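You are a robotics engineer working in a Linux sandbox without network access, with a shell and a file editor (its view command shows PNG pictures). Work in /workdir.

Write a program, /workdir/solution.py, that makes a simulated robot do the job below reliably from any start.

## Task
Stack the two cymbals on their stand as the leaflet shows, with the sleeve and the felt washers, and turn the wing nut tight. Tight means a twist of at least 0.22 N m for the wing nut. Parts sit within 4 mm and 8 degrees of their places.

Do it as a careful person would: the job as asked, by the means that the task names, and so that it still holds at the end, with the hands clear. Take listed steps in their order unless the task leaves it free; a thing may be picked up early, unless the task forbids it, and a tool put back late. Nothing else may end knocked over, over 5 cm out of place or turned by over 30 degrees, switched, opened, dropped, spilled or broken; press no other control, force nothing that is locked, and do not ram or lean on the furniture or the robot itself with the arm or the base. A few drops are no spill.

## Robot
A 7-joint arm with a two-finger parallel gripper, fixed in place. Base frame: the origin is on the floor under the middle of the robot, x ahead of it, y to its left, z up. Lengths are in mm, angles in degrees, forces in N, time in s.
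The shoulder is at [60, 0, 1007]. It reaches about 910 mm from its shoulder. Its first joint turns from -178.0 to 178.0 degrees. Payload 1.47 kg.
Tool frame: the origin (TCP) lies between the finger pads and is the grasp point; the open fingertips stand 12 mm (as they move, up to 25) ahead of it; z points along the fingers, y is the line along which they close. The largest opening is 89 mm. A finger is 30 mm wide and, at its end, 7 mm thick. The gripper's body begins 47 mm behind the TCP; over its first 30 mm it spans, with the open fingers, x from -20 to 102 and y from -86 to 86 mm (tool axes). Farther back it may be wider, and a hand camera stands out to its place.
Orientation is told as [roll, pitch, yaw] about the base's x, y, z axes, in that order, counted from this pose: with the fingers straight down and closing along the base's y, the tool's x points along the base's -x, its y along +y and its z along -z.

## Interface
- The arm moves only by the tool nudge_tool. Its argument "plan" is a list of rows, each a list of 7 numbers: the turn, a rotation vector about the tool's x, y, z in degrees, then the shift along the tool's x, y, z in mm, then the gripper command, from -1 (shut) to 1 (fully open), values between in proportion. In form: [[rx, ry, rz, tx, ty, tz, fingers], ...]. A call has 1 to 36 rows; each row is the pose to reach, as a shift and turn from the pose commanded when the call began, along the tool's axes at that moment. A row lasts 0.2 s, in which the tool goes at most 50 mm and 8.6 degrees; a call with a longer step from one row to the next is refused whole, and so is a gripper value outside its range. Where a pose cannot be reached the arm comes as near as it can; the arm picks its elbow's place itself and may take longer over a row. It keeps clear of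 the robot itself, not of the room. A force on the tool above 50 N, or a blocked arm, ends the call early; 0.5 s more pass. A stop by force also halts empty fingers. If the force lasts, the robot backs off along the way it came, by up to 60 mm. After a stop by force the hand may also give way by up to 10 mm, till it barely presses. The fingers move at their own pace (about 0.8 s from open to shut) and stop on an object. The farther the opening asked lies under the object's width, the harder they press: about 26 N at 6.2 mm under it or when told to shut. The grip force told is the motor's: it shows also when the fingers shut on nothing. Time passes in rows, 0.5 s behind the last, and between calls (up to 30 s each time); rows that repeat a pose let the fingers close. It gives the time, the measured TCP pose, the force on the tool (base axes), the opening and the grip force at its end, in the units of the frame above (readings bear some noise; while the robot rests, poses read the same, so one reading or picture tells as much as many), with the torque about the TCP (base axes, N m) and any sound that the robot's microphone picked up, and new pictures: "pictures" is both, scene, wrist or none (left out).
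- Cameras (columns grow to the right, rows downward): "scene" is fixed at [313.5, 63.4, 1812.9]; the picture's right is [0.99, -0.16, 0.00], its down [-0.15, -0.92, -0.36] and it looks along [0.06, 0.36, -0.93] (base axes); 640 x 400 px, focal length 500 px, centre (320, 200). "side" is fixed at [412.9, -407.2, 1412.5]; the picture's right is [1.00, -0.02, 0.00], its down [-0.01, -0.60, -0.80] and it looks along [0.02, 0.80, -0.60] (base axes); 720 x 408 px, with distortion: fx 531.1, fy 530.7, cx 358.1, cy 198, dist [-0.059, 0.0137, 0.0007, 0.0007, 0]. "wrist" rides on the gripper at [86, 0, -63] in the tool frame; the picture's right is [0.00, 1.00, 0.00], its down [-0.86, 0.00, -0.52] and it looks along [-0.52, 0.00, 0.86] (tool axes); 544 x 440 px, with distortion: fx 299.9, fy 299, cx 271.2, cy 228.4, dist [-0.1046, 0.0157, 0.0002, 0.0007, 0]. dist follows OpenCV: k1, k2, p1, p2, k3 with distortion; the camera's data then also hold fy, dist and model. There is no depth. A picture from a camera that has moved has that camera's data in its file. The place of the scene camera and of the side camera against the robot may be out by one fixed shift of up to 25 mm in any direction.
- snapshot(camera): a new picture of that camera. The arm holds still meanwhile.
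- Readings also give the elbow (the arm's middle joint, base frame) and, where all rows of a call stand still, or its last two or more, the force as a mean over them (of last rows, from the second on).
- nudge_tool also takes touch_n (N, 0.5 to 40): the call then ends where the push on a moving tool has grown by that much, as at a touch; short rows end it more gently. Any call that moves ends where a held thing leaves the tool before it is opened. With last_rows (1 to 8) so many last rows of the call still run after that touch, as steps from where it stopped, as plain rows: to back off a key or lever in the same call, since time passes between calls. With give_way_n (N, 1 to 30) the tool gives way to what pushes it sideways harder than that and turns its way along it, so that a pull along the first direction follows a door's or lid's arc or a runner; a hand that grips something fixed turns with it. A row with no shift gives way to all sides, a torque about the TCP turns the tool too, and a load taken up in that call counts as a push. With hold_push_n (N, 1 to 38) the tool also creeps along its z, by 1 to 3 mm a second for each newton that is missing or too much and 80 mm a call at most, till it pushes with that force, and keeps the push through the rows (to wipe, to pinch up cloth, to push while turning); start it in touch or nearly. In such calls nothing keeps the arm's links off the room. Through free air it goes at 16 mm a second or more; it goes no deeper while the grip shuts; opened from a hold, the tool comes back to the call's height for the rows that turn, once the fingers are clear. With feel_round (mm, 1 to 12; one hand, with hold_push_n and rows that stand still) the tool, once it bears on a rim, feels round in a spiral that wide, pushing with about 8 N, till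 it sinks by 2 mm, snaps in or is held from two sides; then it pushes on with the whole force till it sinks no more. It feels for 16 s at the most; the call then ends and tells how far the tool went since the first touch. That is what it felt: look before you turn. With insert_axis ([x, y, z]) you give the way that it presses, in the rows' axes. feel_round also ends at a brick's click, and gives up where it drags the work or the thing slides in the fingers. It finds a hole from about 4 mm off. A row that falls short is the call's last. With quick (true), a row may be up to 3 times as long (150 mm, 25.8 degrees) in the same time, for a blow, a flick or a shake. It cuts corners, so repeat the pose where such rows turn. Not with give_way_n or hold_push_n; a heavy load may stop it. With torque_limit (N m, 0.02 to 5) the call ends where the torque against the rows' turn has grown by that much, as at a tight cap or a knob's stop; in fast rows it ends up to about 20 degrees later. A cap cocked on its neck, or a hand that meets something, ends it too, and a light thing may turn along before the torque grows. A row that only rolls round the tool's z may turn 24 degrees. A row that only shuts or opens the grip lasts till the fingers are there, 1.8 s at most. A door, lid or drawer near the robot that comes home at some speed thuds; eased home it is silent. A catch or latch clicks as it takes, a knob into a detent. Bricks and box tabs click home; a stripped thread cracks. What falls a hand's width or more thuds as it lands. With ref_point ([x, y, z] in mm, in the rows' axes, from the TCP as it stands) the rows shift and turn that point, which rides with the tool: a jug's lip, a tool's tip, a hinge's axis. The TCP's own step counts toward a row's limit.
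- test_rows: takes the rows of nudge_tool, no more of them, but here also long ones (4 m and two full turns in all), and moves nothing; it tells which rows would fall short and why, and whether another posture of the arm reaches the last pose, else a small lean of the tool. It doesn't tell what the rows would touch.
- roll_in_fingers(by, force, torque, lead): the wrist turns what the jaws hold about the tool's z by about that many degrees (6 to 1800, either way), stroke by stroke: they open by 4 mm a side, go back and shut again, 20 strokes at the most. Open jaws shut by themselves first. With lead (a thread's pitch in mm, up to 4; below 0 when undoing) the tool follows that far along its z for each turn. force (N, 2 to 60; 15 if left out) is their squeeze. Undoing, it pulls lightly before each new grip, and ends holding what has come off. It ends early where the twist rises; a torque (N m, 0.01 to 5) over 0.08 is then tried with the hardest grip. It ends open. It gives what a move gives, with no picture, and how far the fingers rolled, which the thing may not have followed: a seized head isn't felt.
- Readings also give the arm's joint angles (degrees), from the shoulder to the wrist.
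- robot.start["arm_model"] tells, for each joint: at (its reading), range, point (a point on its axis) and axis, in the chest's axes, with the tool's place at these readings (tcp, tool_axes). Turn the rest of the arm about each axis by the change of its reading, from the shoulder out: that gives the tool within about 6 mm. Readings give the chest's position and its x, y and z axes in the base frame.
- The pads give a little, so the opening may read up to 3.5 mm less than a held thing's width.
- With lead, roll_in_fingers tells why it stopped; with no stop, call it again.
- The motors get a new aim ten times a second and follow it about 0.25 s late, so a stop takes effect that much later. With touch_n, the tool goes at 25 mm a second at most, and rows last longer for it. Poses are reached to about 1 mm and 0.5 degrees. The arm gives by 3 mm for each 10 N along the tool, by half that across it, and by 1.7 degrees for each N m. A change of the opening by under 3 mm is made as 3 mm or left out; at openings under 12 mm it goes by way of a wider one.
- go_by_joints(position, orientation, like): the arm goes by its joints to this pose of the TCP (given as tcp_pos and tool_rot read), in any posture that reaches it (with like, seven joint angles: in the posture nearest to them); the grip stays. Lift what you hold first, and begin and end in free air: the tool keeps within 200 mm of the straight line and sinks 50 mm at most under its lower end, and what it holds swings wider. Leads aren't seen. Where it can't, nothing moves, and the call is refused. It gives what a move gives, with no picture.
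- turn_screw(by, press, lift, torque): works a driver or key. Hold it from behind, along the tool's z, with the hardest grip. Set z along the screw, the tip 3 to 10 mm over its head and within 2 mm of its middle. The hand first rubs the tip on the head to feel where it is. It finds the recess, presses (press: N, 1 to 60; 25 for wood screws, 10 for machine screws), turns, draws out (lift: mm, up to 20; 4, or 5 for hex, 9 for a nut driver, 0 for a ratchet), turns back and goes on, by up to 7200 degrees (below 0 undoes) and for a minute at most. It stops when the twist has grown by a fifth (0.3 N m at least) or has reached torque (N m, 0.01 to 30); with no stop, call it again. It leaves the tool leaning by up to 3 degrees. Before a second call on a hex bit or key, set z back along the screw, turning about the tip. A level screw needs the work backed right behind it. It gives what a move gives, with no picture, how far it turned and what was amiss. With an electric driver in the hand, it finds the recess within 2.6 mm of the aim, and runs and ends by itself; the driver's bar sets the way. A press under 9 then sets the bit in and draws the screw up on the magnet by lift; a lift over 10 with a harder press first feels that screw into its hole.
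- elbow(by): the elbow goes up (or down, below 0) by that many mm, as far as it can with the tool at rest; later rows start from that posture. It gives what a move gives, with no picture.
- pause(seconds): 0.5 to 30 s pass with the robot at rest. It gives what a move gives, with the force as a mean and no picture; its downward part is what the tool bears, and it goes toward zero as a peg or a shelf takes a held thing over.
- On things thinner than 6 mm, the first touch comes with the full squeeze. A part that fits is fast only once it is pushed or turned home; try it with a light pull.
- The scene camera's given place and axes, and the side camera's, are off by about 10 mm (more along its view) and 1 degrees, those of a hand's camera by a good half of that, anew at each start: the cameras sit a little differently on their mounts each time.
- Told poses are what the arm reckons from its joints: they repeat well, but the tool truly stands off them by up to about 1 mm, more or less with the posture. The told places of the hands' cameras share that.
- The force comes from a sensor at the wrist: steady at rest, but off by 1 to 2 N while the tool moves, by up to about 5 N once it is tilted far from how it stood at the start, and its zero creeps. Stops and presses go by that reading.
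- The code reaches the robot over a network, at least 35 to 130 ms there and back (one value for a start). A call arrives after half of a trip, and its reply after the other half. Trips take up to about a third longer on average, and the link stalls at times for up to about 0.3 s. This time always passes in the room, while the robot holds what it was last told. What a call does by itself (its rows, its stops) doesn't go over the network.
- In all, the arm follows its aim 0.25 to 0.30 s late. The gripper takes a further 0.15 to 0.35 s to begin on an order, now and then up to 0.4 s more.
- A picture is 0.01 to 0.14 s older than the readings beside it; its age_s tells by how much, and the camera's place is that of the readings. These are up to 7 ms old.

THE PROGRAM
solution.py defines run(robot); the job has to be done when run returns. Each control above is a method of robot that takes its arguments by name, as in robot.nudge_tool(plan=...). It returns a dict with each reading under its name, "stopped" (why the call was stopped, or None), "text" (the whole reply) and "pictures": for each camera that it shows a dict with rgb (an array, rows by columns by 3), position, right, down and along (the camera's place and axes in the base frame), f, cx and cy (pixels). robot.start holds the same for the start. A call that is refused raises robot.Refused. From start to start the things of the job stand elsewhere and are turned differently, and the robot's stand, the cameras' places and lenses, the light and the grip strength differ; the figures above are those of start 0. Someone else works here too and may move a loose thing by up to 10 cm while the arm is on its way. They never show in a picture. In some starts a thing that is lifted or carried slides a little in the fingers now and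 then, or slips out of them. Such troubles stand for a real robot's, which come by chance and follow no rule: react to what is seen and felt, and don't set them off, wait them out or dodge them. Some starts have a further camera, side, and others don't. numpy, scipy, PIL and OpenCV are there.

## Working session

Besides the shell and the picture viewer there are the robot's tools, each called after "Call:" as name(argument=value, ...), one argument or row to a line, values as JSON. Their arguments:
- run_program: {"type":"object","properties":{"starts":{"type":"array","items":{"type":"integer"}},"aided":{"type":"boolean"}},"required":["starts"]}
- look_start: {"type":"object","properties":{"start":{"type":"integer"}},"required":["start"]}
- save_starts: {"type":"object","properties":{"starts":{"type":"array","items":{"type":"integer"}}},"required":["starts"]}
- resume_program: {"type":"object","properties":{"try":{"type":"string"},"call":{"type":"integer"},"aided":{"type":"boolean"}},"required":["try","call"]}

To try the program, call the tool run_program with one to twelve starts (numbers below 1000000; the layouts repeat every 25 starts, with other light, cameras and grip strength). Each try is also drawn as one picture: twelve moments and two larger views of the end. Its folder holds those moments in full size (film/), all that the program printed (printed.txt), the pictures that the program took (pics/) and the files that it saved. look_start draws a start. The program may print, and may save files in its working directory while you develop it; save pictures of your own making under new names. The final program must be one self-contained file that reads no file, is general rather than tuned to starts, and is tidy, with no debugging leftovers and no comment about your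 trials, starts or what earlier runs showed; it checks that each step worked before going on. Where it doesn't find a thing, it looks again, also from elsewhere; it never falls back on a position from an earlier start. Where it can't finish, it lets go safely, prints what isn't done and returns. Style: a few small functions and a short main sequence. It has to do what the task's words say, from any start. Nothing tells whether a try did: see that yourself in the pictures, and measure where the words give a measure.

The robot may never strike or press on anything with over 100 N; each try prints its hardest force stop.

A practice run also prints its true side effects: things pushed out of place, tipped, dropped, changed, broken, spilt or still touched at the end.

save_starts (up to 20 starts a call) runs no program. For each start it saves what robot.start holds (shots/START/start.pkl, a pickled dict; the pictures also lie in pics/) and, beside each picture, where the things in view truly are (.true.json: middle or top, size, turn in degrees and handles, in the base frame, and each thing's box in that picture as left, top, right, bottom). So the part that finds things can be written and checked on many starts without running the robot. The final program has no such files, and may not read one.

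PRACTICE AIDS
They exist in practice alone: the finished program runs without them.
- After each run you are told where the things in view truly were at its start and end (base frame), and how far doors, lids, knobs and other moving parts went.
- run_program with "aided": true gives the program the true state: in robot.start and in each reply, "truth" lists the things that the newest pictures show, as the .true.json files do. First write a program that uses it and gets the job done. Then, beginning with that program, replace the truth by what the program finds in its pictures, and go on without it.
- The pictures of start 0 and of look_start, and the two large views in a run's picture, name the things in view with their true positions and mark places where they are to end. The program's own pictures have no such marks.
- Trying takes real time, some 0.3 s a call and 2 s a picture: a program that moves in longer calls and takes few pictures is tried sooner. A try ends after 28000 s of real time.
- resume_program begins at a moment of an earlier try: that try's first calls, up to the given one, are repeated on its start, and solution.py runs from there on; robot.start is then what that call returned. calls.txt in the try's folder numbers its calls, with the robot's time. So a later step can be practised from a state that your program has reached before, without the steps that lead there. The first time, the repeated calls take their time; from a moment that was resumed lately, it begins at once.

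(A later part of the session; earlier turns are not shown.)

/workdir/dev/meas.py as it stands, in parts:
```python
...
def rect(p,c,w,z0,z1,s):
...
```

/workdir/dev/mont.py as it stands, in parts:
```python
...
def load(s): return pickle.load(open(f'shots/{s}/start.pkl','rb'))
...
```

View /workdir/dev/v.png

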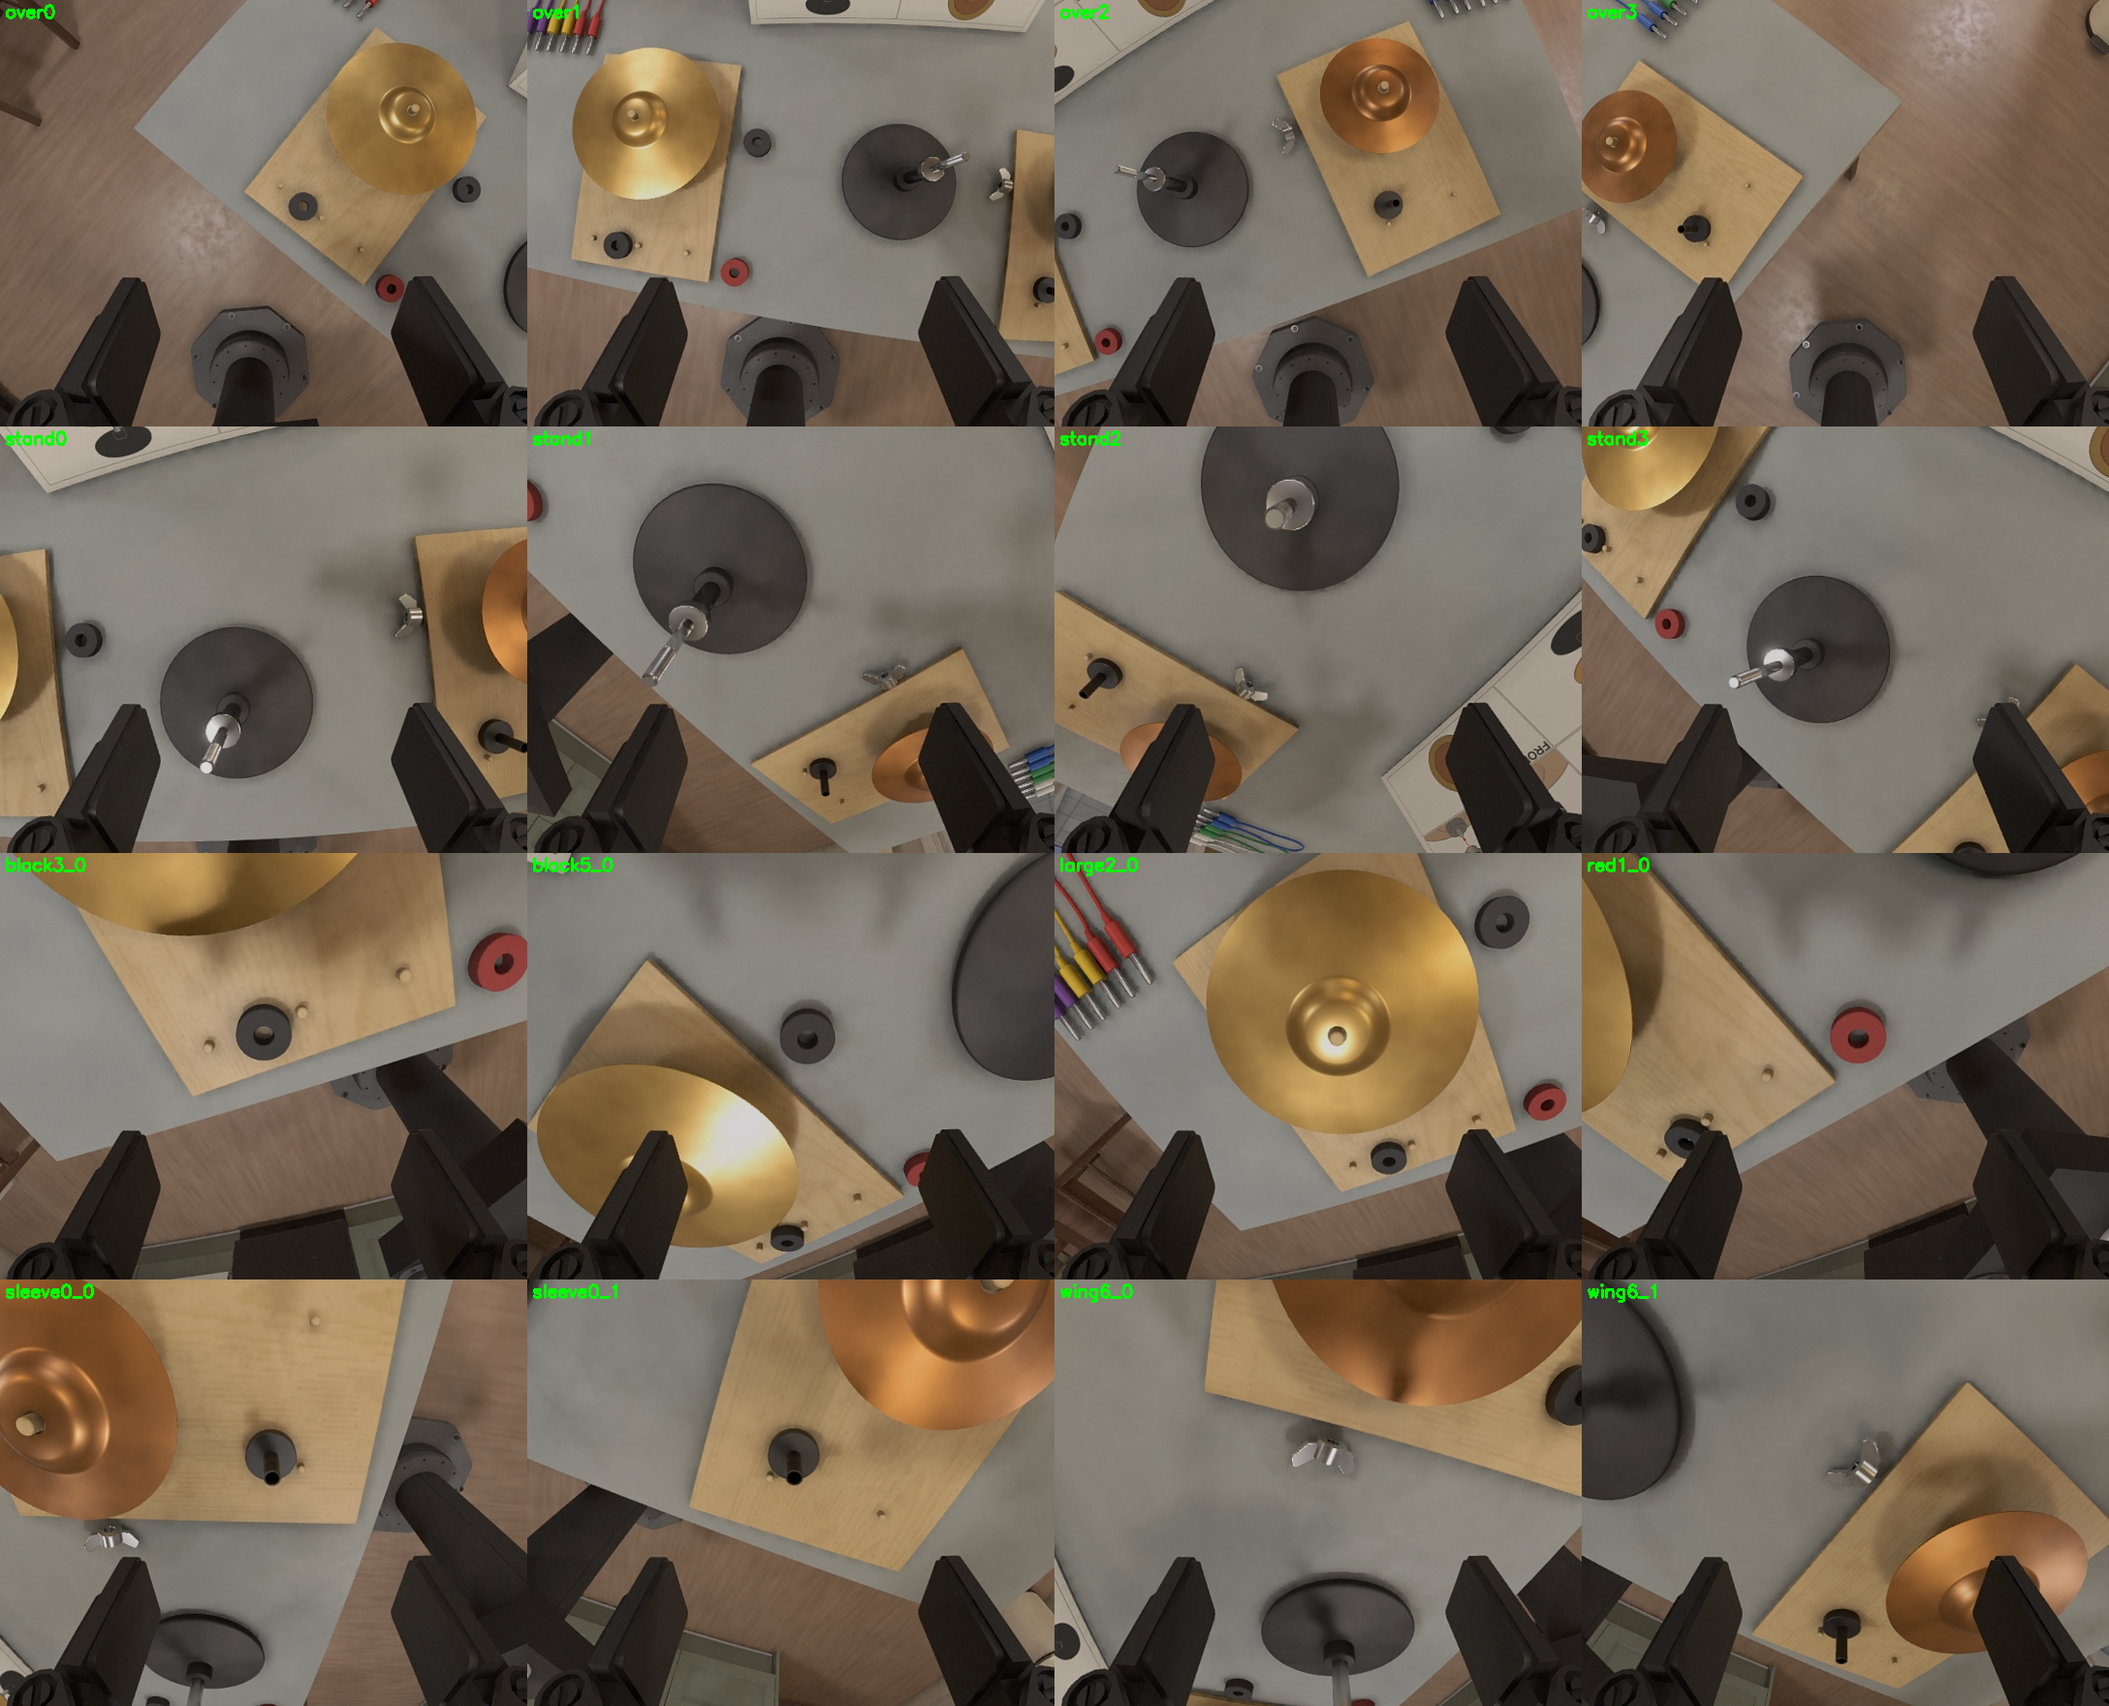

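```bash
cd /workdir; cat > dev/base2.py <<'E'
import numpy as np, cv2, pickle
from scipy.spatial.transform import Rotation as Rot
UP=np.array([0,0,1.]); SHOULDER=np.array([60,0,1007.]); DOWN=np.diag([-1.,1,-1])
def unit(v): return np.asarray(v,float)/np.linalg.norm(v)
def rv(v): return Rot.from_rotvec(v,degrees=True).as_matrix()
def lg(R): return Rot.from_matrix(R).as_rotvec(degrees=True)
def hd(a): return np.array([np.cos(np.radians(a)),np.sin(np.radians(a)),0])
def azi(p): return np.degrees(np.arctan2(p[1],p[0]-SHOULDER[0]))
def polar(az,r,z): return np.r_[SHOULDER[:2],z]+r*hd(az)
def radius(p): return np.hypot(p[0]-SHOULDER[0],p[1])
def down(az,yaw=0,lean=0): return rv(lean*hd(az-90))@rv(UP*(az+yaw+180))@DOWN
def tip(w): return np.sqrt(55**2-(w/2-9)**2)-29.7
def reach(p,R):
    v=p-247*R[:,2]-SHOULDER; b=v@R[:,2]; return np.hypot(np.sqrt(v@v-b*b)-76,b)
def between(a,b,step,turn):
    ends=[np.r_[azi(p),radius(p),p[2],lg(down(azi(p)).T@R)] for p,R in (a,b)]
    pose=lambda q:(polar(*q[:3]),down(q[0])@rv(q[3:]))
    n=1
    while True:
        P=[pose(q) for q in np.linspace(*ends,n+1)]
        need=max(max(np.linalg.norm(q-p)/step,np.linalg.norm(lg(R.T@Q))/turn) for (p,R),(q,Q) in zip(P,P[1:]))
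        if need<=1: return P[1:]
        n=int(np.ceil(n*need))
class Arm:
    def __init__(s,robot):
        s.robot=robot; s.w=88.9; s.take(robot.start,True); s.T={}
    def take(s,r,sync):
        s.r=r; s.p=np.array(r['tcp_pos'],float); s.R=Rot.from_euler('xyz',r['tool_rot'],degrees=True).as_matrix()@DOWN
        if sync: s.pc,s.Rc=s.p,s.R
    def path(s,pts,step=45,turn=8.3,**kw):
        rows=[]; last=(s.pc,s.Rc)
        for p,R,w in pts:
            s.w=s.w if w is None else w
            rows+=[(*q,s.w) for q in between(last,(p,R),step,turn)]; last=(p,R)
        for i in range(0,len(rows),36):
            r=s.robot.nudge_tool(plan=[[*lg(s.Rc.T@R),*(s.Rc.T@(p-s.pc)),min(1,w/44.45-1)] for p,R,w in rows[i:i+36]],**kw)
            s.pc,s.Rc=rows[i:i+36][-1][:2]; short='out of reach' in r['text']
            s.take(r,bool(r['stopped']) or short or 'hold_push_n' in kw)
            if r['stopped'] or short: print('SHORT',np.round(last[0]),r['joint angles'],r['text'][:300]); break
        return r
    def go(s,p,R=None,w=None,**kw): return s.path([(p,s.Rc if R is None else R,w)],**kw)
    def reset(s,az):
        p,R=polar(az,450,1060),down(az)
        s.take(s.robot.go_by_joints(position=p.tolist(),orientation=Rot.from_matrix(R@DOWN).as_euler('xyz',degrees=True).tolist(),like=[az,0,0,90,0,90,0]),True)
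    def snap(s,name,cam='wrist'):
        r=s.robot.snapshot(camera=cam); r['reading']={k:v for k,v in s.r.items() if k!='pictures'}
        pickle.dump(r,open(f'{name}.pkl','wb')); return r
E
cat > dev/collect2.py <<'E'
def hover(c,psi,dist,lean=0):
    for t in range(lean,60,3):
        R=down(azi(c),psi,t); p=c-R[:,2]*dist
        if reach(p,R)<620: return p,R
def run(robot):
    a=Arm(robot); rng=np.random.default_rng(1); T=[]; J=[]
    def note(r,n):
        for t in r['truth']:
            c=np.array(t['centre']); same=sorted([u for u in T if u['name']==t['name']],key=lambda u:np.linalg.norm(u['centre']-c))
            if 'plug' in t['name']: continue
            if not same or (t['name'].startswith('black') and len(same)<2 and np.linalg.norm(same[0]['centre']-c)>3): T.append(dict(t))
            elif np.linalg.norm(same[0]['centre']-c)>3: print('MOVED',n,a.r['time_s'],t['name'],same[0]['centre'],t['centre'],t['tilt'],'tcp',a.p); same[0].update(t)
    def snap(n): note(a.snap(n),n); J.append(a.r['joint angles'])
    def over(az):
        R=down(az,0,31); return polar(az,580,1150)-R@[86,0,-63],R
    note(robot.start,'start')
    a.go(np.r_[a.p[:2],max(a.p[2],1080)]); a.reset(90)
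    for k,az in enumerate([90,65,40,15,-10]): a.go(*over(az)); snap(f'over{k}')
    St=[t for t in T if t['name']=='cymbal stand'][0]
    for k,(psi,side,t,d) in enumerate([(0,0,30,90),(45,25,10,70),(70,0,0,50),(140,0,0,50),(0,0,0,50),(-140,0,0,50),(-70,0,0,50),(-45,-25,10,70)]):
        top=np.r_[St['centre'][:2],905]; p,R=hover(top,psi,d,t); Q=rv(side*hd(azi(top))); a.go(top+Q@(p-top),Q@R); snap(f'stand{k}')
    k=0
    for t in T:
        n=t['name']
        if not any(w in n for w in ('washer','sleeve','nut','e cymbal','l cymbal')): continue
        a.go(polar(azi(a.p),min(560,radius(a.p)),1020))
        if abs(a.r['joint angles'][2])>25: a.reset(azi(t['centre']))
        for j,psi in enumerate((0,70,-70) if not n.endswith('cymbal') else (50,-50)):
            c=np.array(t['centre'])+np.r_[rng.normal(0,2,2),0]; near=np.linalg.norm(c[:2]-St['centre'][:2])<190
            p,R=hover(c,psi,135 if near or n.endswith('cymbal') else 110)
            if j==0: a.go(polar(azi(p),min(560,radius(p)),1020),R)
            a.go(p,R); snap(f'{n.split()[0] if "sleeve" not in n else "sleeve"}{k}_{j}')
        k+=1
    print('time',a.r['time_s'],'J',np.min(J,0),np.max(J,0))
E
cat dev/base2.py dev/collect2.py > solution.py
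```

```text
(no output)
```

Call:
run_program(
  starts=[43,31],
  aided=true,
)

```text
start 43: the program ran to its end; ended at 130 s after 82 calls; force stops 0; side effects: none; picture: runs/014_start43/film.png
truly, at the start (base frame, mm): cymbal stand middle [557.0, 294.0, 823.0], turned -19.0 degrees; cymbal sleeve middle [732.0, -90.0, 771.0], turned 111.0 degrees; red felt washer middle [334.0, 359.0, 755.0], turned -173.0 degrees; large cymbal middle [385.0, 541.0, 800.0], turned -45.0 degrees; black felt washer middle [148.0, 524.0, 746.0], turned -148.0 degrees; small cymbal middle [822.0, 111.0, 801.0], turned -47.0 degrees; black felt washer middle [506.0, 474.0, 746.0], turned -133.0 degrees; wing nut middle [866.0, -29.0, 749.0], turned -121.0 degrees; felt board middle [353.0, 509.0, 779.0], turned -45.0 degrees
truly, at the end (base frame, mm): cymbal stand middle [557.0, 294.0, 823.0], turned -19.0 degrees; cymbal sleeve middle [732.0, -90.0, 771.0], turned 111.0 degrees; red felt washer middle [334.0, 359.0, 755.0], turned -173.0 degrees; large cymbal middle [385.0, 541.0, 800.0], turned -45.0 degrees; black felt washer middle [148.0, 524.0, 746.0], turned -148.0 degrees; small cymbal middle [822.0, 111.0, 801.0], turned -47.0 degrees; black felt washer middle [506.0, 474.0, 746.0], turned -133.0 degrees; wing nut middle [866.0, -29.0, 749.0], turned -121.0 degrees; cymbal board middle [782.0, 73.0, 779.0], turned -47.0 degrees; blue synth plug middle [1008.0, 81.0, 747.0], turned -45.0 degrees; blue synth plug middle [1026.0, 64.0, 747.0], turned -45.0 degrees; green synth plug middle [1041.0, 49.0, 747.0], turned -45.0 degrees; green synth plug middle [1058.0, 31.0, 747.0], turned -45.0 degrees; white synth plug middle [1073.0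, 16.0, 747.0], turned -45.0 degrees; white synth plug middle [1091.0, -1.0, 747.0], turned -45.0 degrees; blue synth lead middle [1099.0, 155.0, 742.0]
time 129.6 J [ -13.7  -12.3  -70.2   58.6  -14.4   22.7 -145.8] [101.   58.4  28.8 132.9  40.8  77.6 116.4]

start 31: the program ran to its end; ended at 126 s after 82 calls; force stops 0; side effects: none; picture: runs/014_start31/film.png
truly, at the start (base frame, mm): cymbal stand middle [530.0, 418.0, 823.0], turned -33.0 degrees; cymbal sleeve middle [623.0, 162.0, 771.0], turned 20.0 degrees; red felt washer middle [271.0, 446.0, 746.0], turned 27.0 degrees; large cymbal middle [294.0, 672.0, 800.0], turned -43.0 degrees; black felt washer middle [158.0, 570.0, 755.0], turned 113.0 degrees; small cymbal middle [739.0, 235.0, 801.0], turned -41.0 degrees; black felt washer middle [400.0, 575.0, 746.0], turned 112.0 degrees; wing nut middle [651.0, 329.0, 750.0], turned -136.0 degrees; felt board middle [263.0, 639.0, 779.0], turned -43.0 degrees
truly, at the end (base frame, mm): cymbal stand middle [530.0, 418.0, 823.0], turned -33.0 degrees; cymbal sleeve middle [623.0, 162.0, 771.0], turned 20.0 degrees; red felt washer middle [271.0, 446.0, 746.0], turned 27.0 degrees; large cymbal middle [294.0, 672.0, 800.0], turned -43.0 degrees; black felt washer middle [158.0, 570.0, 755.0], turned 113.0 degrees; small cymbal middle [739.0, 235.0, 801.0], turned -41.0 degrees; black felt washer middle [400.0, 575.0, 746.0], turned 112.0 degrees; wing nut middle [651.0, 329.0, 750.0], turned -136.0 degrees; cymbal board middle [703.0, 193.0, 779.0], turned -41.0 degrees; blue synth plug middle [937.0, 223.0, 747.0], turned -45.0 degrees; blue synth plug middle [955.0, 205.0, 747.0], turned -45.0 degrees; cymbal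 leaflet middle [721.0, 689.0, 873.0], turned -34.0 degrees; green synth plug middle [970.0, 190.0, 747.0], turned -45.0 degrees; green synth plug middle [987.0, 173.0, 747.0], turned -45.0 degrees; blue synth lead middle [1028.0, 296.0, 742.0]; white synth plug middle [1002.0, 158.0, 747.0], turned -45.0 degrees
time 126.3 J [   5.7  -12.7  -44.2   56.4  -14.8   24.3 -139.6] [ 86.8  49.6  24.2 125.3  32.7  77.6 125.7]
```

```bash
cd /workdir; python3 - <<'E'
import pickle,glob,os,numpy as np
fs=glob.glob('runs/014_start43/*.pkl'); L=[(pickle.load(open(f,'rb'))['reading'],os.path.basename(f)) for f in fs]
for r,n in sorted(L,key=lambda x:x[0]['time_s']): print(n[:-4].ljust(10),r['time_s'],np.round(r['joint angles']).astype(int),np.round(r['elbow']).astype(int))
st=pickle.load(open('shots/0/start.pkl','rb')); print(st['arm_model'])
E
```

```text
over0      5.1 [ 85  -9   5 125   1  33  -1] [  56    5 1305]
over1      7.0 [ 70  -9  -5 125  -1  33   0] [  65    2 1305]
over2      9.0 [ 60 -10 -19 125  -5  33   4] [  74   -9 1304]
over3      10.9 [ 48 -11 -32 125 -11  34   8] [  73  -28 1303]
over4      12.8 [ 32 -12 -40 125 -14  34  10] [  59  -41 1302]
stand0     16.2 [ 54  -6 -23 133  -6  23   5] [  86    1 1304]
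stand1     18.1 [ 49  17 -36 102  41  66 -76] [ 167   78 1274]
stand2     19.9 [ 58  24 -34  91  14  69 -79] [ 170  121 1256]
stand3     23.2 [  49   23  -23   91    9   68 -146] [ 178  106 1259]
stand4     27.4 [ 67  28 -46  91  21  70 -13] [ 160  141 1249]
stand5     31.5 [ 81  41 -70  89  39  78 116] [ 141  196 1216]
stand6     34.0 [ 75  34 -59  90  30  73  51] [ 151  168 1236]
stand7     35.8 [101  32 -70 104   5  56  46] [  76  177 1246]
sleeve0_0  43.6 [-7 48 -1 60  1 72  0] [ 312  -31 1162]
sleeve0_1  46.2 [-14  48  11  61  -9  72 -66] [ 309  -51 1162]
sleeve0_2  50.4 [  0  49 -13  60  10  72  65] [ 315  -13 1160]
red1_0     58.2 [ 35   5  18 130  -2  46   2] [ 112   56 1295]
red1_1     60.7 [ 32   5  21 130  -3  46 -68] [ 114   55 1294]
red1_2     64.8 [ 37   5  16 129  -2  46  71] [ 112   57 1294]
large2_0   72.6 [ 45  35  20  76 -12  71 -44] [ 194  159 1220]
large2_1   76.0 [56 34  4 76 -2 71 51] [ 171  174 1222]
black3_0   82.8 [ 65  20  17 112  -8  50   5] [ 108  138 1266]
black3_1   85.5 [ 54  21  29 112 -13  51 -61] [ 127  136 1263]
black3_2   90.4 [ 71  19  10 112  -4  50  73] [  97  139 1267]
small4_0   97.6 [ 14  47 -10  59   9  60 -54] [ 305   52 1168]
small4_1   100.9 [ 24  48 -28  62  24  60  39] [ 296   79 1171]
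black5_0   108.2 [46 40  0 73  0 66  0] [ 219  167 1196]
black5_1   110.8 [ 38  41  14  73 -10  67 -65] [ 236  151 1193]
black5_2   115.7 [ 54  41 -12  73   9  66  65] [ 204  182 1193]
wing6_0    122.9 [ 11  56 -22  62  24  45 -11] [ 329   32 1131]
wing6_1    125.5 [  4  55 -11  62  12  44 -76] [ 329   11 1134]
wing6_2    129.6 [ 16  58 -34  62  37  48  53] [ 330   49 1123]
{'at': [72.07, -21.9, 1.62, 122.76, 0.44, 79.12, -106.74], 'range': [[-175.0, 175.0], [-116.0, 118.0], [-175.0, 175.0], [-3.0, 181.0], [-175.0, 175.0], [-95.0, 178.0], [-175.0, 175.0]], 'point': [[60.0, 0.0, 0.0], [60.0, 0.0, 0.0], [26.4, -104.0, 271.9], [39.9, -57.2, 291.4], [139.1, 279.5, 303.0], [139.1, 279.5, 303.0], [160.9, 352.3, 206.0]], 'axis': [[0.0, 0.0, 1.0], [-0.9514, 0.3079, 0.0], [-0.1148, -0.3549, 0.9278], [-0.9591, 0.2828, -0.0106], [0.2796, 0.9414, -0.1885], [-0.9588, 0.2842, -0.0031], [0.003, -0.0006, -1.0]], 'slides': [False, False, False, False, False, False, False], 'tcp': [161.4, 352.2, 56.2], 'tool_axes': [[-1.0, -0.004, -0.003], [-0.004, 1.0, -0.0007], [0.003, -0.0006, -1.0]]}
```

Call:
run_program(
  starts=[51,52,53,55,58,59,62,63,66,72,73,74],
  aided=true,
)

```text
start 51: the program ran to its end; ended at 129 s after 82 calls; force stops 0; side effects: none; picture: runs/015_start51/film.png
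truly, at the start (base frame, mm): cymbal stand middle [457.0, 346.0, 823.0], turned -32.0 degrees; cymbal sleeve middle [537.0, 15.0, 762.0], turned 131.0 degrees; red felt washer middle [251.0, 457.0, 754.0], turned -137.0 degrees; large cymbal middle [247.0, 609.0, 800.0], turned -44.0 degrees; black felt washer middle [173.0, 395.0, 753.0], turned -164.0 degrees; small cymbal middle [709.0, 190.0, 801.0], turned -49.0 degrees; black felt washer middle [28.0, 616.0, 746.0], turned -6.0 degrees; wing nut middle [771.0, 92.0, 756.0], turned 128.0 degrees; felt board middle [216.0, 577.0, 779.0], turned -44.0 degrees
truly, at the end (base frame, mm): cymbal stand middle [457.0, 346.0, 823.0], turned -32.0 degrees; cymbal sleeve middle [537.0, 15.0, 762.0], turned 131.0 degrees; red felt washer middle [251.0, 457.0, 754.0], turned -137.0 degrees; large cymbal middle [247.0, 609.0, 800.0], turned -44.0 degrees; black felt washer middle [173.0, 395.0, 753.0], turned -164.0 degrees; small cymbal middle [709.0, 190.0, 801.0], turned -49.0 degrees; black felt washer middle [28.0, 616.0, 746.0], turned -6.0 degrees; wing nut middle [771.0, 92.0, 756.0], turned 128.0 degrees; cymbal board middle [667.0, 153.0, 779.0], turned -49.0 degrees; blue synth plug middle [867.0, 152.0, 747.0], turned -45.0 degrees; blue synth plug middle [884.0, 134.0, 747.0], turned -45.0 degrees; green synth plug middle [899.0, 120.0, 747.0], turned -45.0 degrees; green synth plug middle [917.0, 102.0, 747.0], turned -45.0 degrees; white synth plug middle [932.0, 87.0, 747.0], turned -45.0 degrees; white synth plug middle [949.0, 69.0, 747.0], turned -45.0 degrees; blue synth lead middle [957.0, 225.0, 742.0]
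time 129.1 J [  -1.6  -16.8  -87.1   57.   -18.9   23.4 -146.8] [130.8  56.3  36.6 142.7  42.7  79.6 111.4]

start 52: the program ran to its end; ended at 131 s after 82 calls; force stops 0; side effects: none; picture: runs/015_start52/film.png
truly, at the start (base frame, mm): cymbal stand middle [616.0, 321.0, 823.0], turned -65.0 degrees; cymbal sleeve middle [662.0, 123.0, 768.0], turned -32.0 degrees; red felt washer middle [375.0, 362.0, 752.0], turned -131.0 degrees; large cymbal middle [442.0, 570.0, 800.0], turned -50.0 degrees; black felt washer middle [276.0, 552.0, 755.0], turned -21.0 degrees; small cymbal middle [838.0, 158.0, 801.0], turned -38.0 degrees; black felt washer middle [437.0, 433.0, 755.0], turned 85.0 degrees; wing nut middle [790.0, -32.0, 761.0], turned 121.0 degrees; felt board middle [407.0, 541.0, 779.0], turned -50.0 degrees; red synth plug middle [399.0, 761.0, 747.0], turned -45.0 degrees; red synth plug middle [382.0, 778.0, 747.0], turned -45.0 degrees; yellow synth plug middle [367.0, 793.0, 747.0], turned -45.0 degrees; yellow synth plug middle [349.0, 811.0, 747.0], turned -45.0 degrees
truly, at the end (base frame, mm): cymbal stand middle [616.0, 321.0, 823.0], turned -65.0 degrees; cymbal sleeve middle [662.0, 123.0, 768.0], turned -32.0 degrees; red felt washer middle [375.0, 362.0, 752.0], turned -131.0 degrees; large cymbal middle [442.0, 570.0, 800.0], turned -50.0 degrees; black felt washer middle [276.0, 552.0, 755.0], turned -21.0 degrees; small cymbal middle [838.0, 158.0, 801.0], turned -38.0 degrees; black felt washer middle [437.0, 433.0, 755.0], turned 85.0 degrees; wing nut middle [790.0, -32.0, 761.0], turned 121.0 degrees; cymbal board middle [804.0, 115.0, 779.0], turned -38.0 degrees; blue synth plug middle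 [1043.0, 116.0, 747.0], turned -45.0 degrees; blue synth plug middle [1061.0, 99.0, 747.0], turned -45.0 degrees; green synth plug middle [1076.0, 84.0, 747.0], turned -45.0 degrees; green synth plug middle [1094.0, 66.0, 747.0], turned -45.0 degrees; white synth plug middle [1108.0, 51.0, 747.0], turned -45.0 degrees; white synth plug middle [1126.0, 34.0, 747.0], turned -45.0 degrees; blue synth lead middle [1134.0, 190.0, 742.0]
time 130.9 J [   2.4  -12.8  -53.6   60.8  -15.9   24.9 -141.9] [ 85.1  52.4  17.3 125.5  37.   82.6 122.4]

start 53: the program ran to its end; ended at 127 s after 82 calls; force stops 0; side effects: none; picture: runs/015_start53/film.png
truly, at the start (base frame, mm): cymbal stand middle [540.0, 243.0, 823.0], turned -33.0 degrees; cymbal sleeve middle [706.0, -140.0, 768.0], turned 108.0 degrees; red felt washer middle [323.0, 300.0, 746.0], turned -11.0 degrees; large cymbal middle [344.0, 521.0, 800.0], turned -45.0 degrees; black felt washer middle [261.0, 427.0, 755.0], turned 36.0 degrees; small cymbal middle [762.0, 87.0, 801.0], turned -32.0 degrees; black felt washer middle [478.0, 447.0, 746.0], turned 36.0 degrees; wing nut middle [632.0, -4.0, 761.0], turned 8.0 degrees; cymbal board middle [733.0, 40.0, 779.0], turned -32.0 degrees
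truly, at the end (base frame, mm): cymbal stand middle [540.0, 243.0, 823.0], turned -33.0 degrees; cymbal sleeve middle [706.0, -140.0, 768.0], turned 108.0 degrees; red felt washer middle [323.0, 300.0, 746.0], turned -11.0 degrees; large cymbal middle [344.0, 521.0, 800.0], turned -45.0 degrees; black felt washer middle [261.0, 427.0, 755.0], turned 36.0 degrees; small cymbal middle [762.0, 87.0, 801.0], turned -32.0 degrees; black felt washer middle [478.0, 447.0, 746.0], turned 36.0 degrees; wing nut middle [632.0, -4.0, 761.0], turned 8.0 degrees; cymbal board middle [733.0, 40.0, 779.0], turned -32.0 degrees; blue synth plug middle [973.0, 46.0, 747.0], turned -45.0 degrees; blue synth plug middle [990.0, 28.0, 747.0], turned -45.0 degrees; green synth plug middle [1005.0, 14.0, 747.0], turned -45.0 degrees; green synth plug middle [1023.0, -4.0, 747.0], turned -45.0 degrees; white synth plug middle [1038.0, -19.0, 747.0], turned -45.0 degrees; white synth plug middle [1055.0, -37.0, 747.0], turned -45.0 degrees
time 126.6 J [ -20.   -14.9  -89.6   58.5  -15.2   23.5 -148.8] [112.9  49.9  24.  140.6  50.3  83.1 107.5]

start 55: the program ran to its end; ended at 130 s after 82 calls; force stops 0; side effects: none; picture: runs/015_start55/film.png
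truly, at the start (base frame, mm): cymbal stand middle [620.0, 334.0, 823.0], turned -34.0 degrees; cymbal sleeve middle [863.0, -110.0, 762.0], turned 69.0 degrees; red felt washer middle [414.0, 380.0, 746.0], turned -161.0 degrees; large cymbal middle [420.0, 576.0, 800.0], turned -45.0 degrees; black felt washer middle [260.0, 666.0, 746.0], turned -164.0 degrees; small cymbal middle [862.0, 156.0, 801.0], turned -47.0 degrees; black felt washer middle [323.0, 435.0, 755.0], turned -150.0 degrees; wing nut middle [746.0, 183.0, 761.0], turned -75.0 degrees; felt board middle [389.0, 545.0, 779.0], turned -45.0 degrees
truly, at the end (base frame, mm): cymbal stand middle [639.0, 391.0, 823.0], turned -34.0 degrees; cymbal sleeve middle [863.0, -110.0, 762.0], turned 69.0 degrees; red felt washer middle [414.0, 380.0, 746.0], turned -161.0 degrees; large cymbal middle [420.0, 576.0, 800.0], turned -45.0 degrees; black felt washer middle [260.0, 666.0, 746.0], turned -164.0 degrees; small cymbal middle [862.0, 156.0, 801.0], turned -47.0 degrees; black felt washer middle [323.0, 435.0, 755.0], turned -150.0 degrees; wing nut middle [746.0, 183.0, 761.0], turned -75.0 degrees; cymbal board middle [821.0, 119.0, 779.0], turned -47.0 degrees; blue synth plug middle [1043.0, 117.0, 747.0], turned -45.0 degrees; blue synth plug middle [1061.0, 99.0, 747.0], turned -45.0 degrees; green synth plug middle [1076.0, 84.0, 747.0], turned -45.0 degrees; cymbal leaflet middle [813.0, 573.0, 873.0], turned -40.0 degrees; green synth plug middle [1094.0, 67.0, 747.0], turned -45.0 degrees; white synth plug middle [1108.0, 52.0, 747.0], turned -45.0 degrees; blue synth lead middle [1134.0, 190.0, 742.0]
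MOVED stand0 16.3 cymbal stand [620.0, 334.0, 823.0] [627.0, 357.0, 824.0] 0 tcp [582.1 311.5 982.5]
MOVED stand1 18.2 cymbal stand [627.0, 357.0, 824.0] [639.0, 391.0, 823.0] 0 tcp [633.1 325.9 966.6]
time 129.7 J [ -14.5  -11.9  -49.4   58.3  -16.7   25.6 -141.1] [ 86.3  55.1  22.6 125.4  37.9  72.7 123.3]

start 58: the program ran to its end; ended at 135 s after 82 calls; force stops 0; side effects: none; picture: runs/015_start58/film.png
truly, at the start (base frame, mm): cymbal stand middle [571.0, 379.0, 823.0], turned -57.0 degrees; cymbal sleeve middle [722.0, -18.0, 768.0], turned 15.0 degrees; red felt washer middle [162.0, 612.0, 746.0], turned -28.0 degrees; large cymbal middle [412.0, 597.0, 800.0], turned -53.0 degrees; black felt washer middle [308.0, 669.0, 751.0], turned 106.0 degrees; small cymbal middle [826.0, 195.0, 801.0], turned -47.0 degrees; black felt washer middle [299.0, 405.0, 753.0], turned -40.0 degrees; wing nut middle [642.0, 87.0, 761.0], turned 164.0 degrees
truly, at the end (base frame, mm): cymbal stand middle [571.0, 379.0, 823.0], turned -57.0 degrees; cymbal sleeve middle [722.0, -18.0, 768.0], turned 15.0 degrees; red felt washer middle [162.0, 612.0, 746.0], turned -28.0 degrees; large cymbal middle [412.0, 597.0, 800.0], turned -53.0 degrees; black felt washer middle [308.0, 669.0, 751.0], turned 106.0 degrees; small cymbal middle [826.0, 195.0, 801.0], turned -47.0 degrees; black felt washer middle [299.0, 405.0, 753.0], turned -40.0 degrees; wing nut middle [642.0, 87.0, 761.0], turned 164.0 degrees; cymbal board middle [786.0, 157.0, 779.0], turned -47.0 degrees; blue synth plug middle [1008.0, 152.0, 747.0], turned -45.0 degrees; blue synth plug middle [1026.0, 134.0, 747.0], turned -45.0 degrees; green synth plug middle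 [1040.0, 120.0, 747.0], turned -45.0 degrees; green synth plug middle [1058.0, 102.0, 747.0], turned -45.0 degrees
time 134.8 J [  -9.2  -12.6  -51.2   58.4  -28.3   24.9 -141.2] [ 84.8  50.8  38.9 125.6  35.6  81.4 123.5]

start 59: the program ran to its end; ended at 123 s after 82 calls; force stops 0; side effects: none; picture: runs/015_start59/film.png
truly, at the start (base frame, mm): cymbal stand middle [521.0, 292.0, 823.0], turned -58.0 degrees; cymbal sleeve middle [625.0, 42.0, 771.0], turned -74.0 degrees; red felt washer middle [256.0, 455.0, 755.0], turned 58.0 degrees; large cymbal middle [348.0, 534.0, 800.0], turned -50.0 degrees; black felt washer middle [230.0, 577.0, 754.0], turned -148.0 degrees; small cymbal middle [733.0, 100.0, 801.0], turned -47.0 degrees; black felt washer middle [331.0, 376.0, 754.0], turned -169.0 degrees; wing nut middle [806.0, -30.0, 752.0], turned 49.0 degrees; felt board middle [314.0, 505.0, 779.0], turned -50.0 degrees; red synth plug middle [293.0, 725.0, 747.0], turned -45.0 degrees; cymbal leaflet middle [748.0, 550.0, 873.0], turned -39.0 degrees
truly, at the end (base frame, mm): cymbal stand middle [521.0, 292.0, 823.0], turned -58.0 degrees; cymbal sleeve middle [625.0, 42.0, 771.0], turned -74.0 degrees; red felt washer middle [256.0, 455.0, 755.0], turned 58.0 degrees; large cymbal middle [348.0, 534.0, 800.0], turned -50.0 degrees; black felt washer middle [230.0, 577.0, 754.0], turned -148.0 degrees; small cymbal middle [733.0, 100.0, 801.0], turned -47.0 degrees; black felt washer middle [331.0, 376.0, 754.0], turned -169.0 degrees; wing nut middle [806.0, -30.0, 752.0], turned 49.0 degrees; cymbal board middle [693.0, 62.0, 779.0], turned -47.0 degrees; blue synth plug middle [937.0, 81.0, 747.0],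 turned -45.0 degrees; blue synth plug middle [955.0, 64.0, 747.0], turned -45.0 degrees; green synth plug middle [970.0, 49.0, 747.0], turned -45.0 degrees; green synth plug middle [988.0, 31.0, 747.0], turned -45.0 degrees; white synth plug middle [1002.0, 16.0, 747.0], turned -45.0 degrees; white synth plug middle [1020.0, -1.0, 747.0], turned -45.0 degrees; blue synth lead middle [1028.0, 155.0, 742.0]
time 122.5 J [  -4.5  -11.7  -69.6   61.8  -17.1   22.9 -145.7] [105.7  53.3  32.3 138.8  38.   73.5 118.6]

start 62: the program ran to its end; ended at 140 s after 82 calls; force stops 0; side effects: none; picture: runs/015_start62/film.png
truly, at the start (base frame, mm): cymbal stand middle [595.0, 343.0, 823.0], turned -54.0 degrees; cymbal sleeve middle [811.0, -77.0, 766.0], turned -114.0 degrees; red felt washer middle [331.0, 390.0, 755.0], turned -134.0 degrees; large cymbal middle [420.0, 576.0, 800.0], turned -45.0 degrees; black felt washer middle [219.0, 606.0, 746.0], turned 91.0 degrees; small cymbal middle [831.0, 145.0, 801.0], turned -39.0 degrees; black felt washer middle [410.0, 386.0, 746.0], turned 90.0 degrees; wing nut middle [709.0, 66.0, 761.0], turned 141.0 degrees; felt board middle [389.0, 545.0, 779.0], turned -45.0 degrees
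truly, at the end (base frame, mm): cymbal stand middle [595.0, 343.0, 823.0], turned -54.0 degrees; cymbal sleeve middle [811.0, -77.0, 766.0], turned -114.0 degrees; red felt washer middle [331.0, 390.0, 755.0], turned -134.0 degrees; large cymbal middle [420.0, 576.0, 800.0], turned -45.0 degrees; black felt washer middle [219.0, 606.0, 746.0], turned 91.0 degrees; small cymbal middle [831.0, 145.0, 801.0], turned -39.0 degrees; black felt washer middle [410.0, 386.0, 746.0], turned 90.0 degrees; wing nut middle [709.0, 66.0, 761.0], turned 141.0 degrees; cymbal board middle [797.0, 102.0, 779.0], turned -39.0 degrees; blue synth plug middle [1043.0, 117.0, 747.0], turned -45.0 degrees; blue synth plug middle [1061.0, 99.0, 747.0], turned -45.0 degrees; green synth plug middle [1076.0, 84.0, 747.0], turned -45.0 degrees; green synth plug middle [1094.0, 67.0, 747.0], turned -45.0 degrees; white synth plug middle [1108.0, 52.0, 747.0], turned -45.0 degrees; white synth plug middle [1126.0, 34.0, 747.0], turned -45.0 degrees
time 140.2 J [ -12.7  -12.2  -46.2   59.8  -16.5   24.4 -140. ] [ 84.7  51.8  23.9 125.8  34.1  78.8 125.1]

start 63: the program ran to its end; ended at 124 s after 82 calls; force stops 0; side effects: none; picture: runs/015_start63/film.png
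truly, at the start (base frame, mm): cymbal stand middle [590.0, 407.0, 823.0], turned -44.0 degrees; cymbal sleeve middle [626.0, 242.0, 762.0], turned 1.0 degrees; red felt washer middle [301.0, 469.0, 755.0], turned 82.0 degrees; large cymbal middle [373.0, 676.0, 800.0], turned -44.0 degrees; black felt washer middle [228.0, 696.0, 751.0], turned 2.0 degrees; small cymbal middle [843.0, 250.0, 801.0], turned -43.0 degrees; black felt washer middle [428.0, 530.0, 746.0], turned -102.0 degrees; wing nut middle [713.0, 66.0, 755.0], turned 91.0 degrees
truly, at the end (base frame, mm): cymbal stand middle [590.0, 407.0, 823.0], turned -44.0 degrees; cymbal sleeve middle [626.0, 242.0, 762.0], turned 1.0 degrees; red felt washer middle [301.0, 469.0, 755.0], turned 82.0 degrees; large cymbal middle [373.0, 676.0, 800.0], turned -44.0 degrees; black felt washer middle [228.0, 696.0, 751.0], turned 2.0 degrees; small cymbal middle [843.0, 250.0, 801.0], turned -43.0 degrees; black felt washer middle [428.0, 530.0, 746.0], turned -102.0 degrees; wing nut middle [713.0, 66.0, 755.0], turned 91.0 degrees; cymbal board middle [806.0, 210.0, 779.0], turned -43.0 degrees; blue synth plug middle [1008.0, 222.0, 747.0], turned -45.0 degrees; blue synth plug middle [1026.0, 205.0, 747.0], turned -45.0 degrees; green synth plug middle [1041.0, 190.0, 747.0], turned -45.0 degrees; green synth plug middle [1058.0, 172.0, 747.0], turned -45.0 degrees; white synth plug middle [1073.0, 157.0, 747.0], turned -45.0 degrees; white synth plug middle [1091.0, 140.0, 747.0], turned -45.0 degrees
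time 124.1 J [  11.9  -12.6  -45.1   61.7  -14.8   26.3 -139.7] [ 83.3  51.   22.7 125.7  37.1  78.8 125.4]

start 66: the program ran to its end; ended at 130 s after 82 calls; force stops 0; side effects: none; picture: runs/015_start66/film.png
truly, at the start (base frame, mm): cymbal stand middle [626.0, 304.0, 823.0], turned -38.0 degrees; cymbal sleeve middle [751.0, -56.0, 762.0], turned 37.0 degrees; red felt washer middle [382.0, 403.0, 755.0], turned 94.0 degrees; large cymbal middle [419.0, 559.0, 800.0], turned -46.0 degrees; black felt washer middle [217.0, 492.0, 755.0], turned 8.0 degrees; small cymbal middle [855.0, 166.0, 801.0], turned -45.0 degrees; black felt washer middle [199.0, 584.0, 746.0], turned 66.0 degrees; wing nut middle [810.0, 251.0, 761.0], turned 60.0 degrees
truly, at the end (base frame, mm): cymbal stand middle [543.0, 356.0, 823.0], turned -37.0 degrees; cymbal sleeve middle [751.0, -56.0, 762.0], turned 37.0 degrees; red felt washer middle [382.0, 403.0, 755.0], turned 94.0 degrees; large cymbal middle [419.0, 559.0, 800.0], turned -46.0 degrees; black felt washer middle [217.0, 492.0, 755.0], turned 8.0 degrees; small cymbal middle [855.0, 166.0, 801.0], turned -45.0 degrees; black felt washer middle [199.0, 584.0, 746.0], turned 66.0 degrees; wing nut middle [810.0, 251.0, 761.0], turned 60.0 degrees; cymbal board middle [816.0, 127.0, 779.0], turned -45.0 degrees; blue synth plug middle [1043.0, 117.0, 747.0], turned -45.0 degrees; blue synth plug middle [1061.0, 99.0, 747.0], turned -45.0 degrees; green synth plug middle [1076.0, 84.0, 747.0], turned -45.0 degrees; cymbal leaflet middle [869.0, 599.0, 873.0], turned -30.0 degrees; green synth plug middle [1094.0, 67.0, 747.0], turned -45.0 degrees; blue synth lead middle [1134.0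, 190.0, 742.0]; white synth plug middle [1108.0, 52.0, 747.0], turned -45.0 degrees
MOVED stand2 20.4 cymbal stand [626.0, 304.0, 823.0] [543.0, 356.0, 823.0] 0 tcp [627.2 303.  954.7]
time 130.2 J [ -10.8  -13.8  -57.8   57.9  -18.6   25.1 -143.8] [ 92.8  56.2  23.9 125.4  39.5  77.2 120.9]

start 72: the program ran to its end; ended at 125 s after 82 calls; force stops 0; side effects: none; picture: runs/015_start72/film.png
truly, at the start (base frame, mm): cymbal stand middle [578.0, 304.0, 823.0], turned -37.0 degrees; cymbal sleeve middle [689.0, 105.0, 771.0], turned -4.0 degrees; red felt washer middle [270.0, 426.0, 755.0], turned -45.0 degrees; large cymbal middle [385.0, 541.0, 800.0], turned -45.0 degrees; black felt washer middle [352.0, 317.0, 746.0], turned 70.0 degrees; small cymbal middle [820.0, 111.0, 801.0], turned -59.0 degrees; black felt washer middle [384.0, 380.0, 752.0], turned 158.0 degrees; wing nut middle [743.0, -71.0, 753.0], turned 171.0 degrees; felt board middle [353.0, 509.0, 779.0], turned -45.0 degrees
truly, at the end (base frame, mm): cymbal stand middle [639.0, 339.0, 823.0], turned -37.0 degrees; cymbal sleeve middle [689.0, 105.0, 771.0], turned -4.0 degrees; red felt washer middle [270.0, 426.0, 755.0], turned -45.0 degrees; large cymbal middle [385.0, 541.0, 800.0], turned -45.0 degrees; black felt washer middle [352.0, 317.0, 746.0], turned 70.0 degrees; small cymbal middle [820.0, 111.0, 801.0], turned -59.0 degrees; black felt washer middle [384.0, 380.0, 752.0], turned 158.0 degrees; wing nut middle [743.0, -71.0, 753.0], turned 171.0 degrees; cymbal board middle [772.0, 84.0, 779.0], turned -59.0 degrees; blue synth plug middle [1008.0, 81.0, 747.0], turned -45.0 degrees; blue synth plug middle [1026.0, 64.0, 747.0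], turned -45.0 degrees; green synth plug middle [1041.0, 49.0, 747.0], turned -45.0 degrees; green synth plug middle [1058.0, 31.0, 747.0], turned -45.0 degrees; white synth plug middle [1073.0, 16.0, 747.0], turned -45.0 degrees; white synth plug middle [1091.0, -1.0, 747.0], turned -45.0 degrees; blue synth lead middle [1099.0, 155.0, 742.0]
MOVED stand0 18.5 cymbal stand [578.0, 304.0, 823.0] [639.0, 339.0, 823.0] 0 tcp [539.7 279.7 983.6]
time 124.8 J [   0.3  -12.5  -52.1   56.4  -15.1   23.5 -142. ] [ 87.1  56.2  24.8 135.3  37.7  80.9 123.4]

start 73: the program ran to its end; ended at 123 s after 82 calls; force stops 0; side effects: none; picture: runs/015_start73/film.png
truly, at the start (base frame, mm): cymbal stand middle [523.0, 261.0, 823.0], turned -58.0 degrees; cymbal sleeve middle [670.0, -51.0, 771.0], turned -33.0 degrees; red felt washer middle [233.0, 363.0, 755.0], turned -62.0 degrees; large cymbal middle [353.0, 506.0, 800.0], turned -44.0 degrees; black felt washer middle [186.0, 565.0, 746.0], turned 74.0 degrees; small cymbal middle [801.0, 65.0, 801.0], turned -44.0 degrees; black felt washer middle [287.0, 290.0, 753.0], turned 16.0 degrees; wing nut middle [728.0, 201.0, 752.0], turned -47.0 degrees
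truly, at the end (base frame, mm): cymbal stand middle [523.0, 261.0, 823.0], turned -58.0 degrees; cymbal sleeve middle [670.0, -51.0, 771.0], turned -33.0 degrees; red felt washer middle [233.0, 363.0, 755.0], turned -62.0 degrees; large cymbal middle [353.0, 506.0, 800.0], turned -44.0 degrees; black felt washer middle [186.0, 565.0, 746.0], turned 74.0 degrees; small cymbal middle [801.0, 65.0, 801.0], turned -44.0 degrees; black felt washer middle [287.0, 290.0, 753.0], turned 16.0 degrees; wing nut middle [728.0, 201.0, 752.0], turned -47.0 degrees; cymbal board middle [763.0, 25.0, 779.0], turned -44.0 degrees; cymbal leaflet middle [808.0, 492.0, 873.0], turned -61.0 degrees; blue synth plug middle [973.0, 46.0, 747.0], turned -45.0 degrees; blue synth plug middle [990.0, 28.0, 747.0], turned -45.0 degrees; green synth plug middle [1005.0, 14.0, 747.0], turned -45.0 degrees; blue synth lead middle [1063.0, 119.0, 742.0]; green synth plug middle [1023.0, -4.0, 747.0], turned -45.0 degrees; white synth plug middle [1038.0, -19.0, 747.0], turned -45.0 degrees
time 122.8 J [ -14.   -15.9  -91.    61.1  -19.2   23.3 -148.3] [117.2  50.3  31.8 146.7  50.2  82.6 107. ]

start 74: the program ran to its end; ended at 126 s after 82 calls; force stops 0; side effects: none; picture: runs/015_start74/film.png
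truly, at the start (base frame, mm): cymbal stand middle [625.0, 302.0, 823.0], turned -24.0 degrees; cymbal sleeve middle [827.0, 297.0, 762.0], turned -58.0 degrees; red felt washer middle [360.0, 335.0, 746.0], turned 45.0 degrees; large cymbal middle [448.0, 571.0, 800.0], turned -48.0 degrees; black felt washer middle [271.0, 559.0, 754.0], turned 48.0 degrees; small cymbal middle [866.0, 145.0, 801.0], turned -45.0 degrees; black felt washer middle [336.0, 634.0, 751.0], turned 125.0 degrees; wing nut middle [752.0, 171.0, 761.0], turned 90.0 degrees
truly, at the end (base frame, mm): cymbal stand middle [625.0, 302.0, 823.0], turned -24.0 degrees; cymbal sleeve middle [827.0, 297.0, 762.0], turned -58.0 degrees; red felt washer middle [360.0, 335.0, 746.0], turned 45.0 degrees; large cymbal middle [448.0, 571.0, 800.0], turned -48.0 degrees; black felt washer middle [271.0, 559.0, 754.0], turned 48.0 degrees; small cymbal middle [866.0, 145.0, 801.0], turned -45.0 degrees; black felt washer middle [336.0, 634.0, 751.0], turned 125.0 degrees; wing nut middle [752.0, 171.0, 761.0], turned 90.0 degrees; cymbal board middle [827.0, 106.0, 779.0], turned -45.0 degrees; blue synth plug middle [1043.0, 117.0, 747.0], turned -45.0 degrees; blue synth plug middle [1061.0, 99.0, 747.0], turned -45.0 degrees; green synth plug middle [1076.0, 84.0, 747.0], turned -45.0 degrees; green synth plug middle [1094.0, 67.0, 747.0], turned -45.0 degrees; white synth plug middle [1108.0, 52.0, 747.0], turned -45.0 degrees; cymbal leaflet middle [868.0, 566.0, 873.0], turned -42.0 degrees; blue synth lead middle [1134.0, 190.0, 742.0]
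time 126.3 J [  13.6  -12.9  -54.    56.6  -15.8   24.8 -142. ] [ 88.9  55.3  16.1 130.4  38.2  82.4 122.4]
```

```bash
cd /workdir; python3 - <<'E'
import sys; sys.path.insert(0,'dev')
from meas import *
d='runs/005_start0/'
L=lambda n: pickle.load(open(d+n+'.pkl','rb'))['pictures']['wrist']
import glob; print(glob.glob(d+'*.pkl'))
a=rect(L('stand'),[528,413],30,735,915,5); b=rect(L('large'),[337,641],50,785,830,10)
c=rect(L('nut'),[665,113],35,735,780,10); e=rect(L('sleeve'),[711,77],15,740,800,10)[:450]
cv2.imwrite('dev/v.png',np.hstack([a[:900],np.vstack([b[:450],np.hstack([c[:450,:700],e[:,:300]])])]))
# nut crops
ims=[]
for r in ['014_start43','014_start31','015_start51','015_start52','015_start63','015_start73']:
    for f in sorted(glob.glob(f'runs/{r}/wing*.pkl')):
        im=pickle.load(open(f,'rb'))['pictures']['wrist']['rgb'][:,:,::-1]
        ims.append(cv2.resize(im[140:250,216:326],None,fx=2,fy=2,interpolation=cv2.INTER_CUBIC))
cv2.imwrite('dev/v2.png',np.vstack([np.hstack(ims[i:i+6]) for i in range(0,18,6)]))
E
```

```text
['runs/005_start0/red.pkl', 'runs/005_start0/stand.pkl', 'runs/005_start0/large.pkl', 'runs/005_start0/sleeve.pkl', 'runs/005_start0/sleeve2.pkl', 'runs/005_start0/small.pkl', 'runs/005_start0/nut.pkl', 'runs/005_start0/nut2.pkl']
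```

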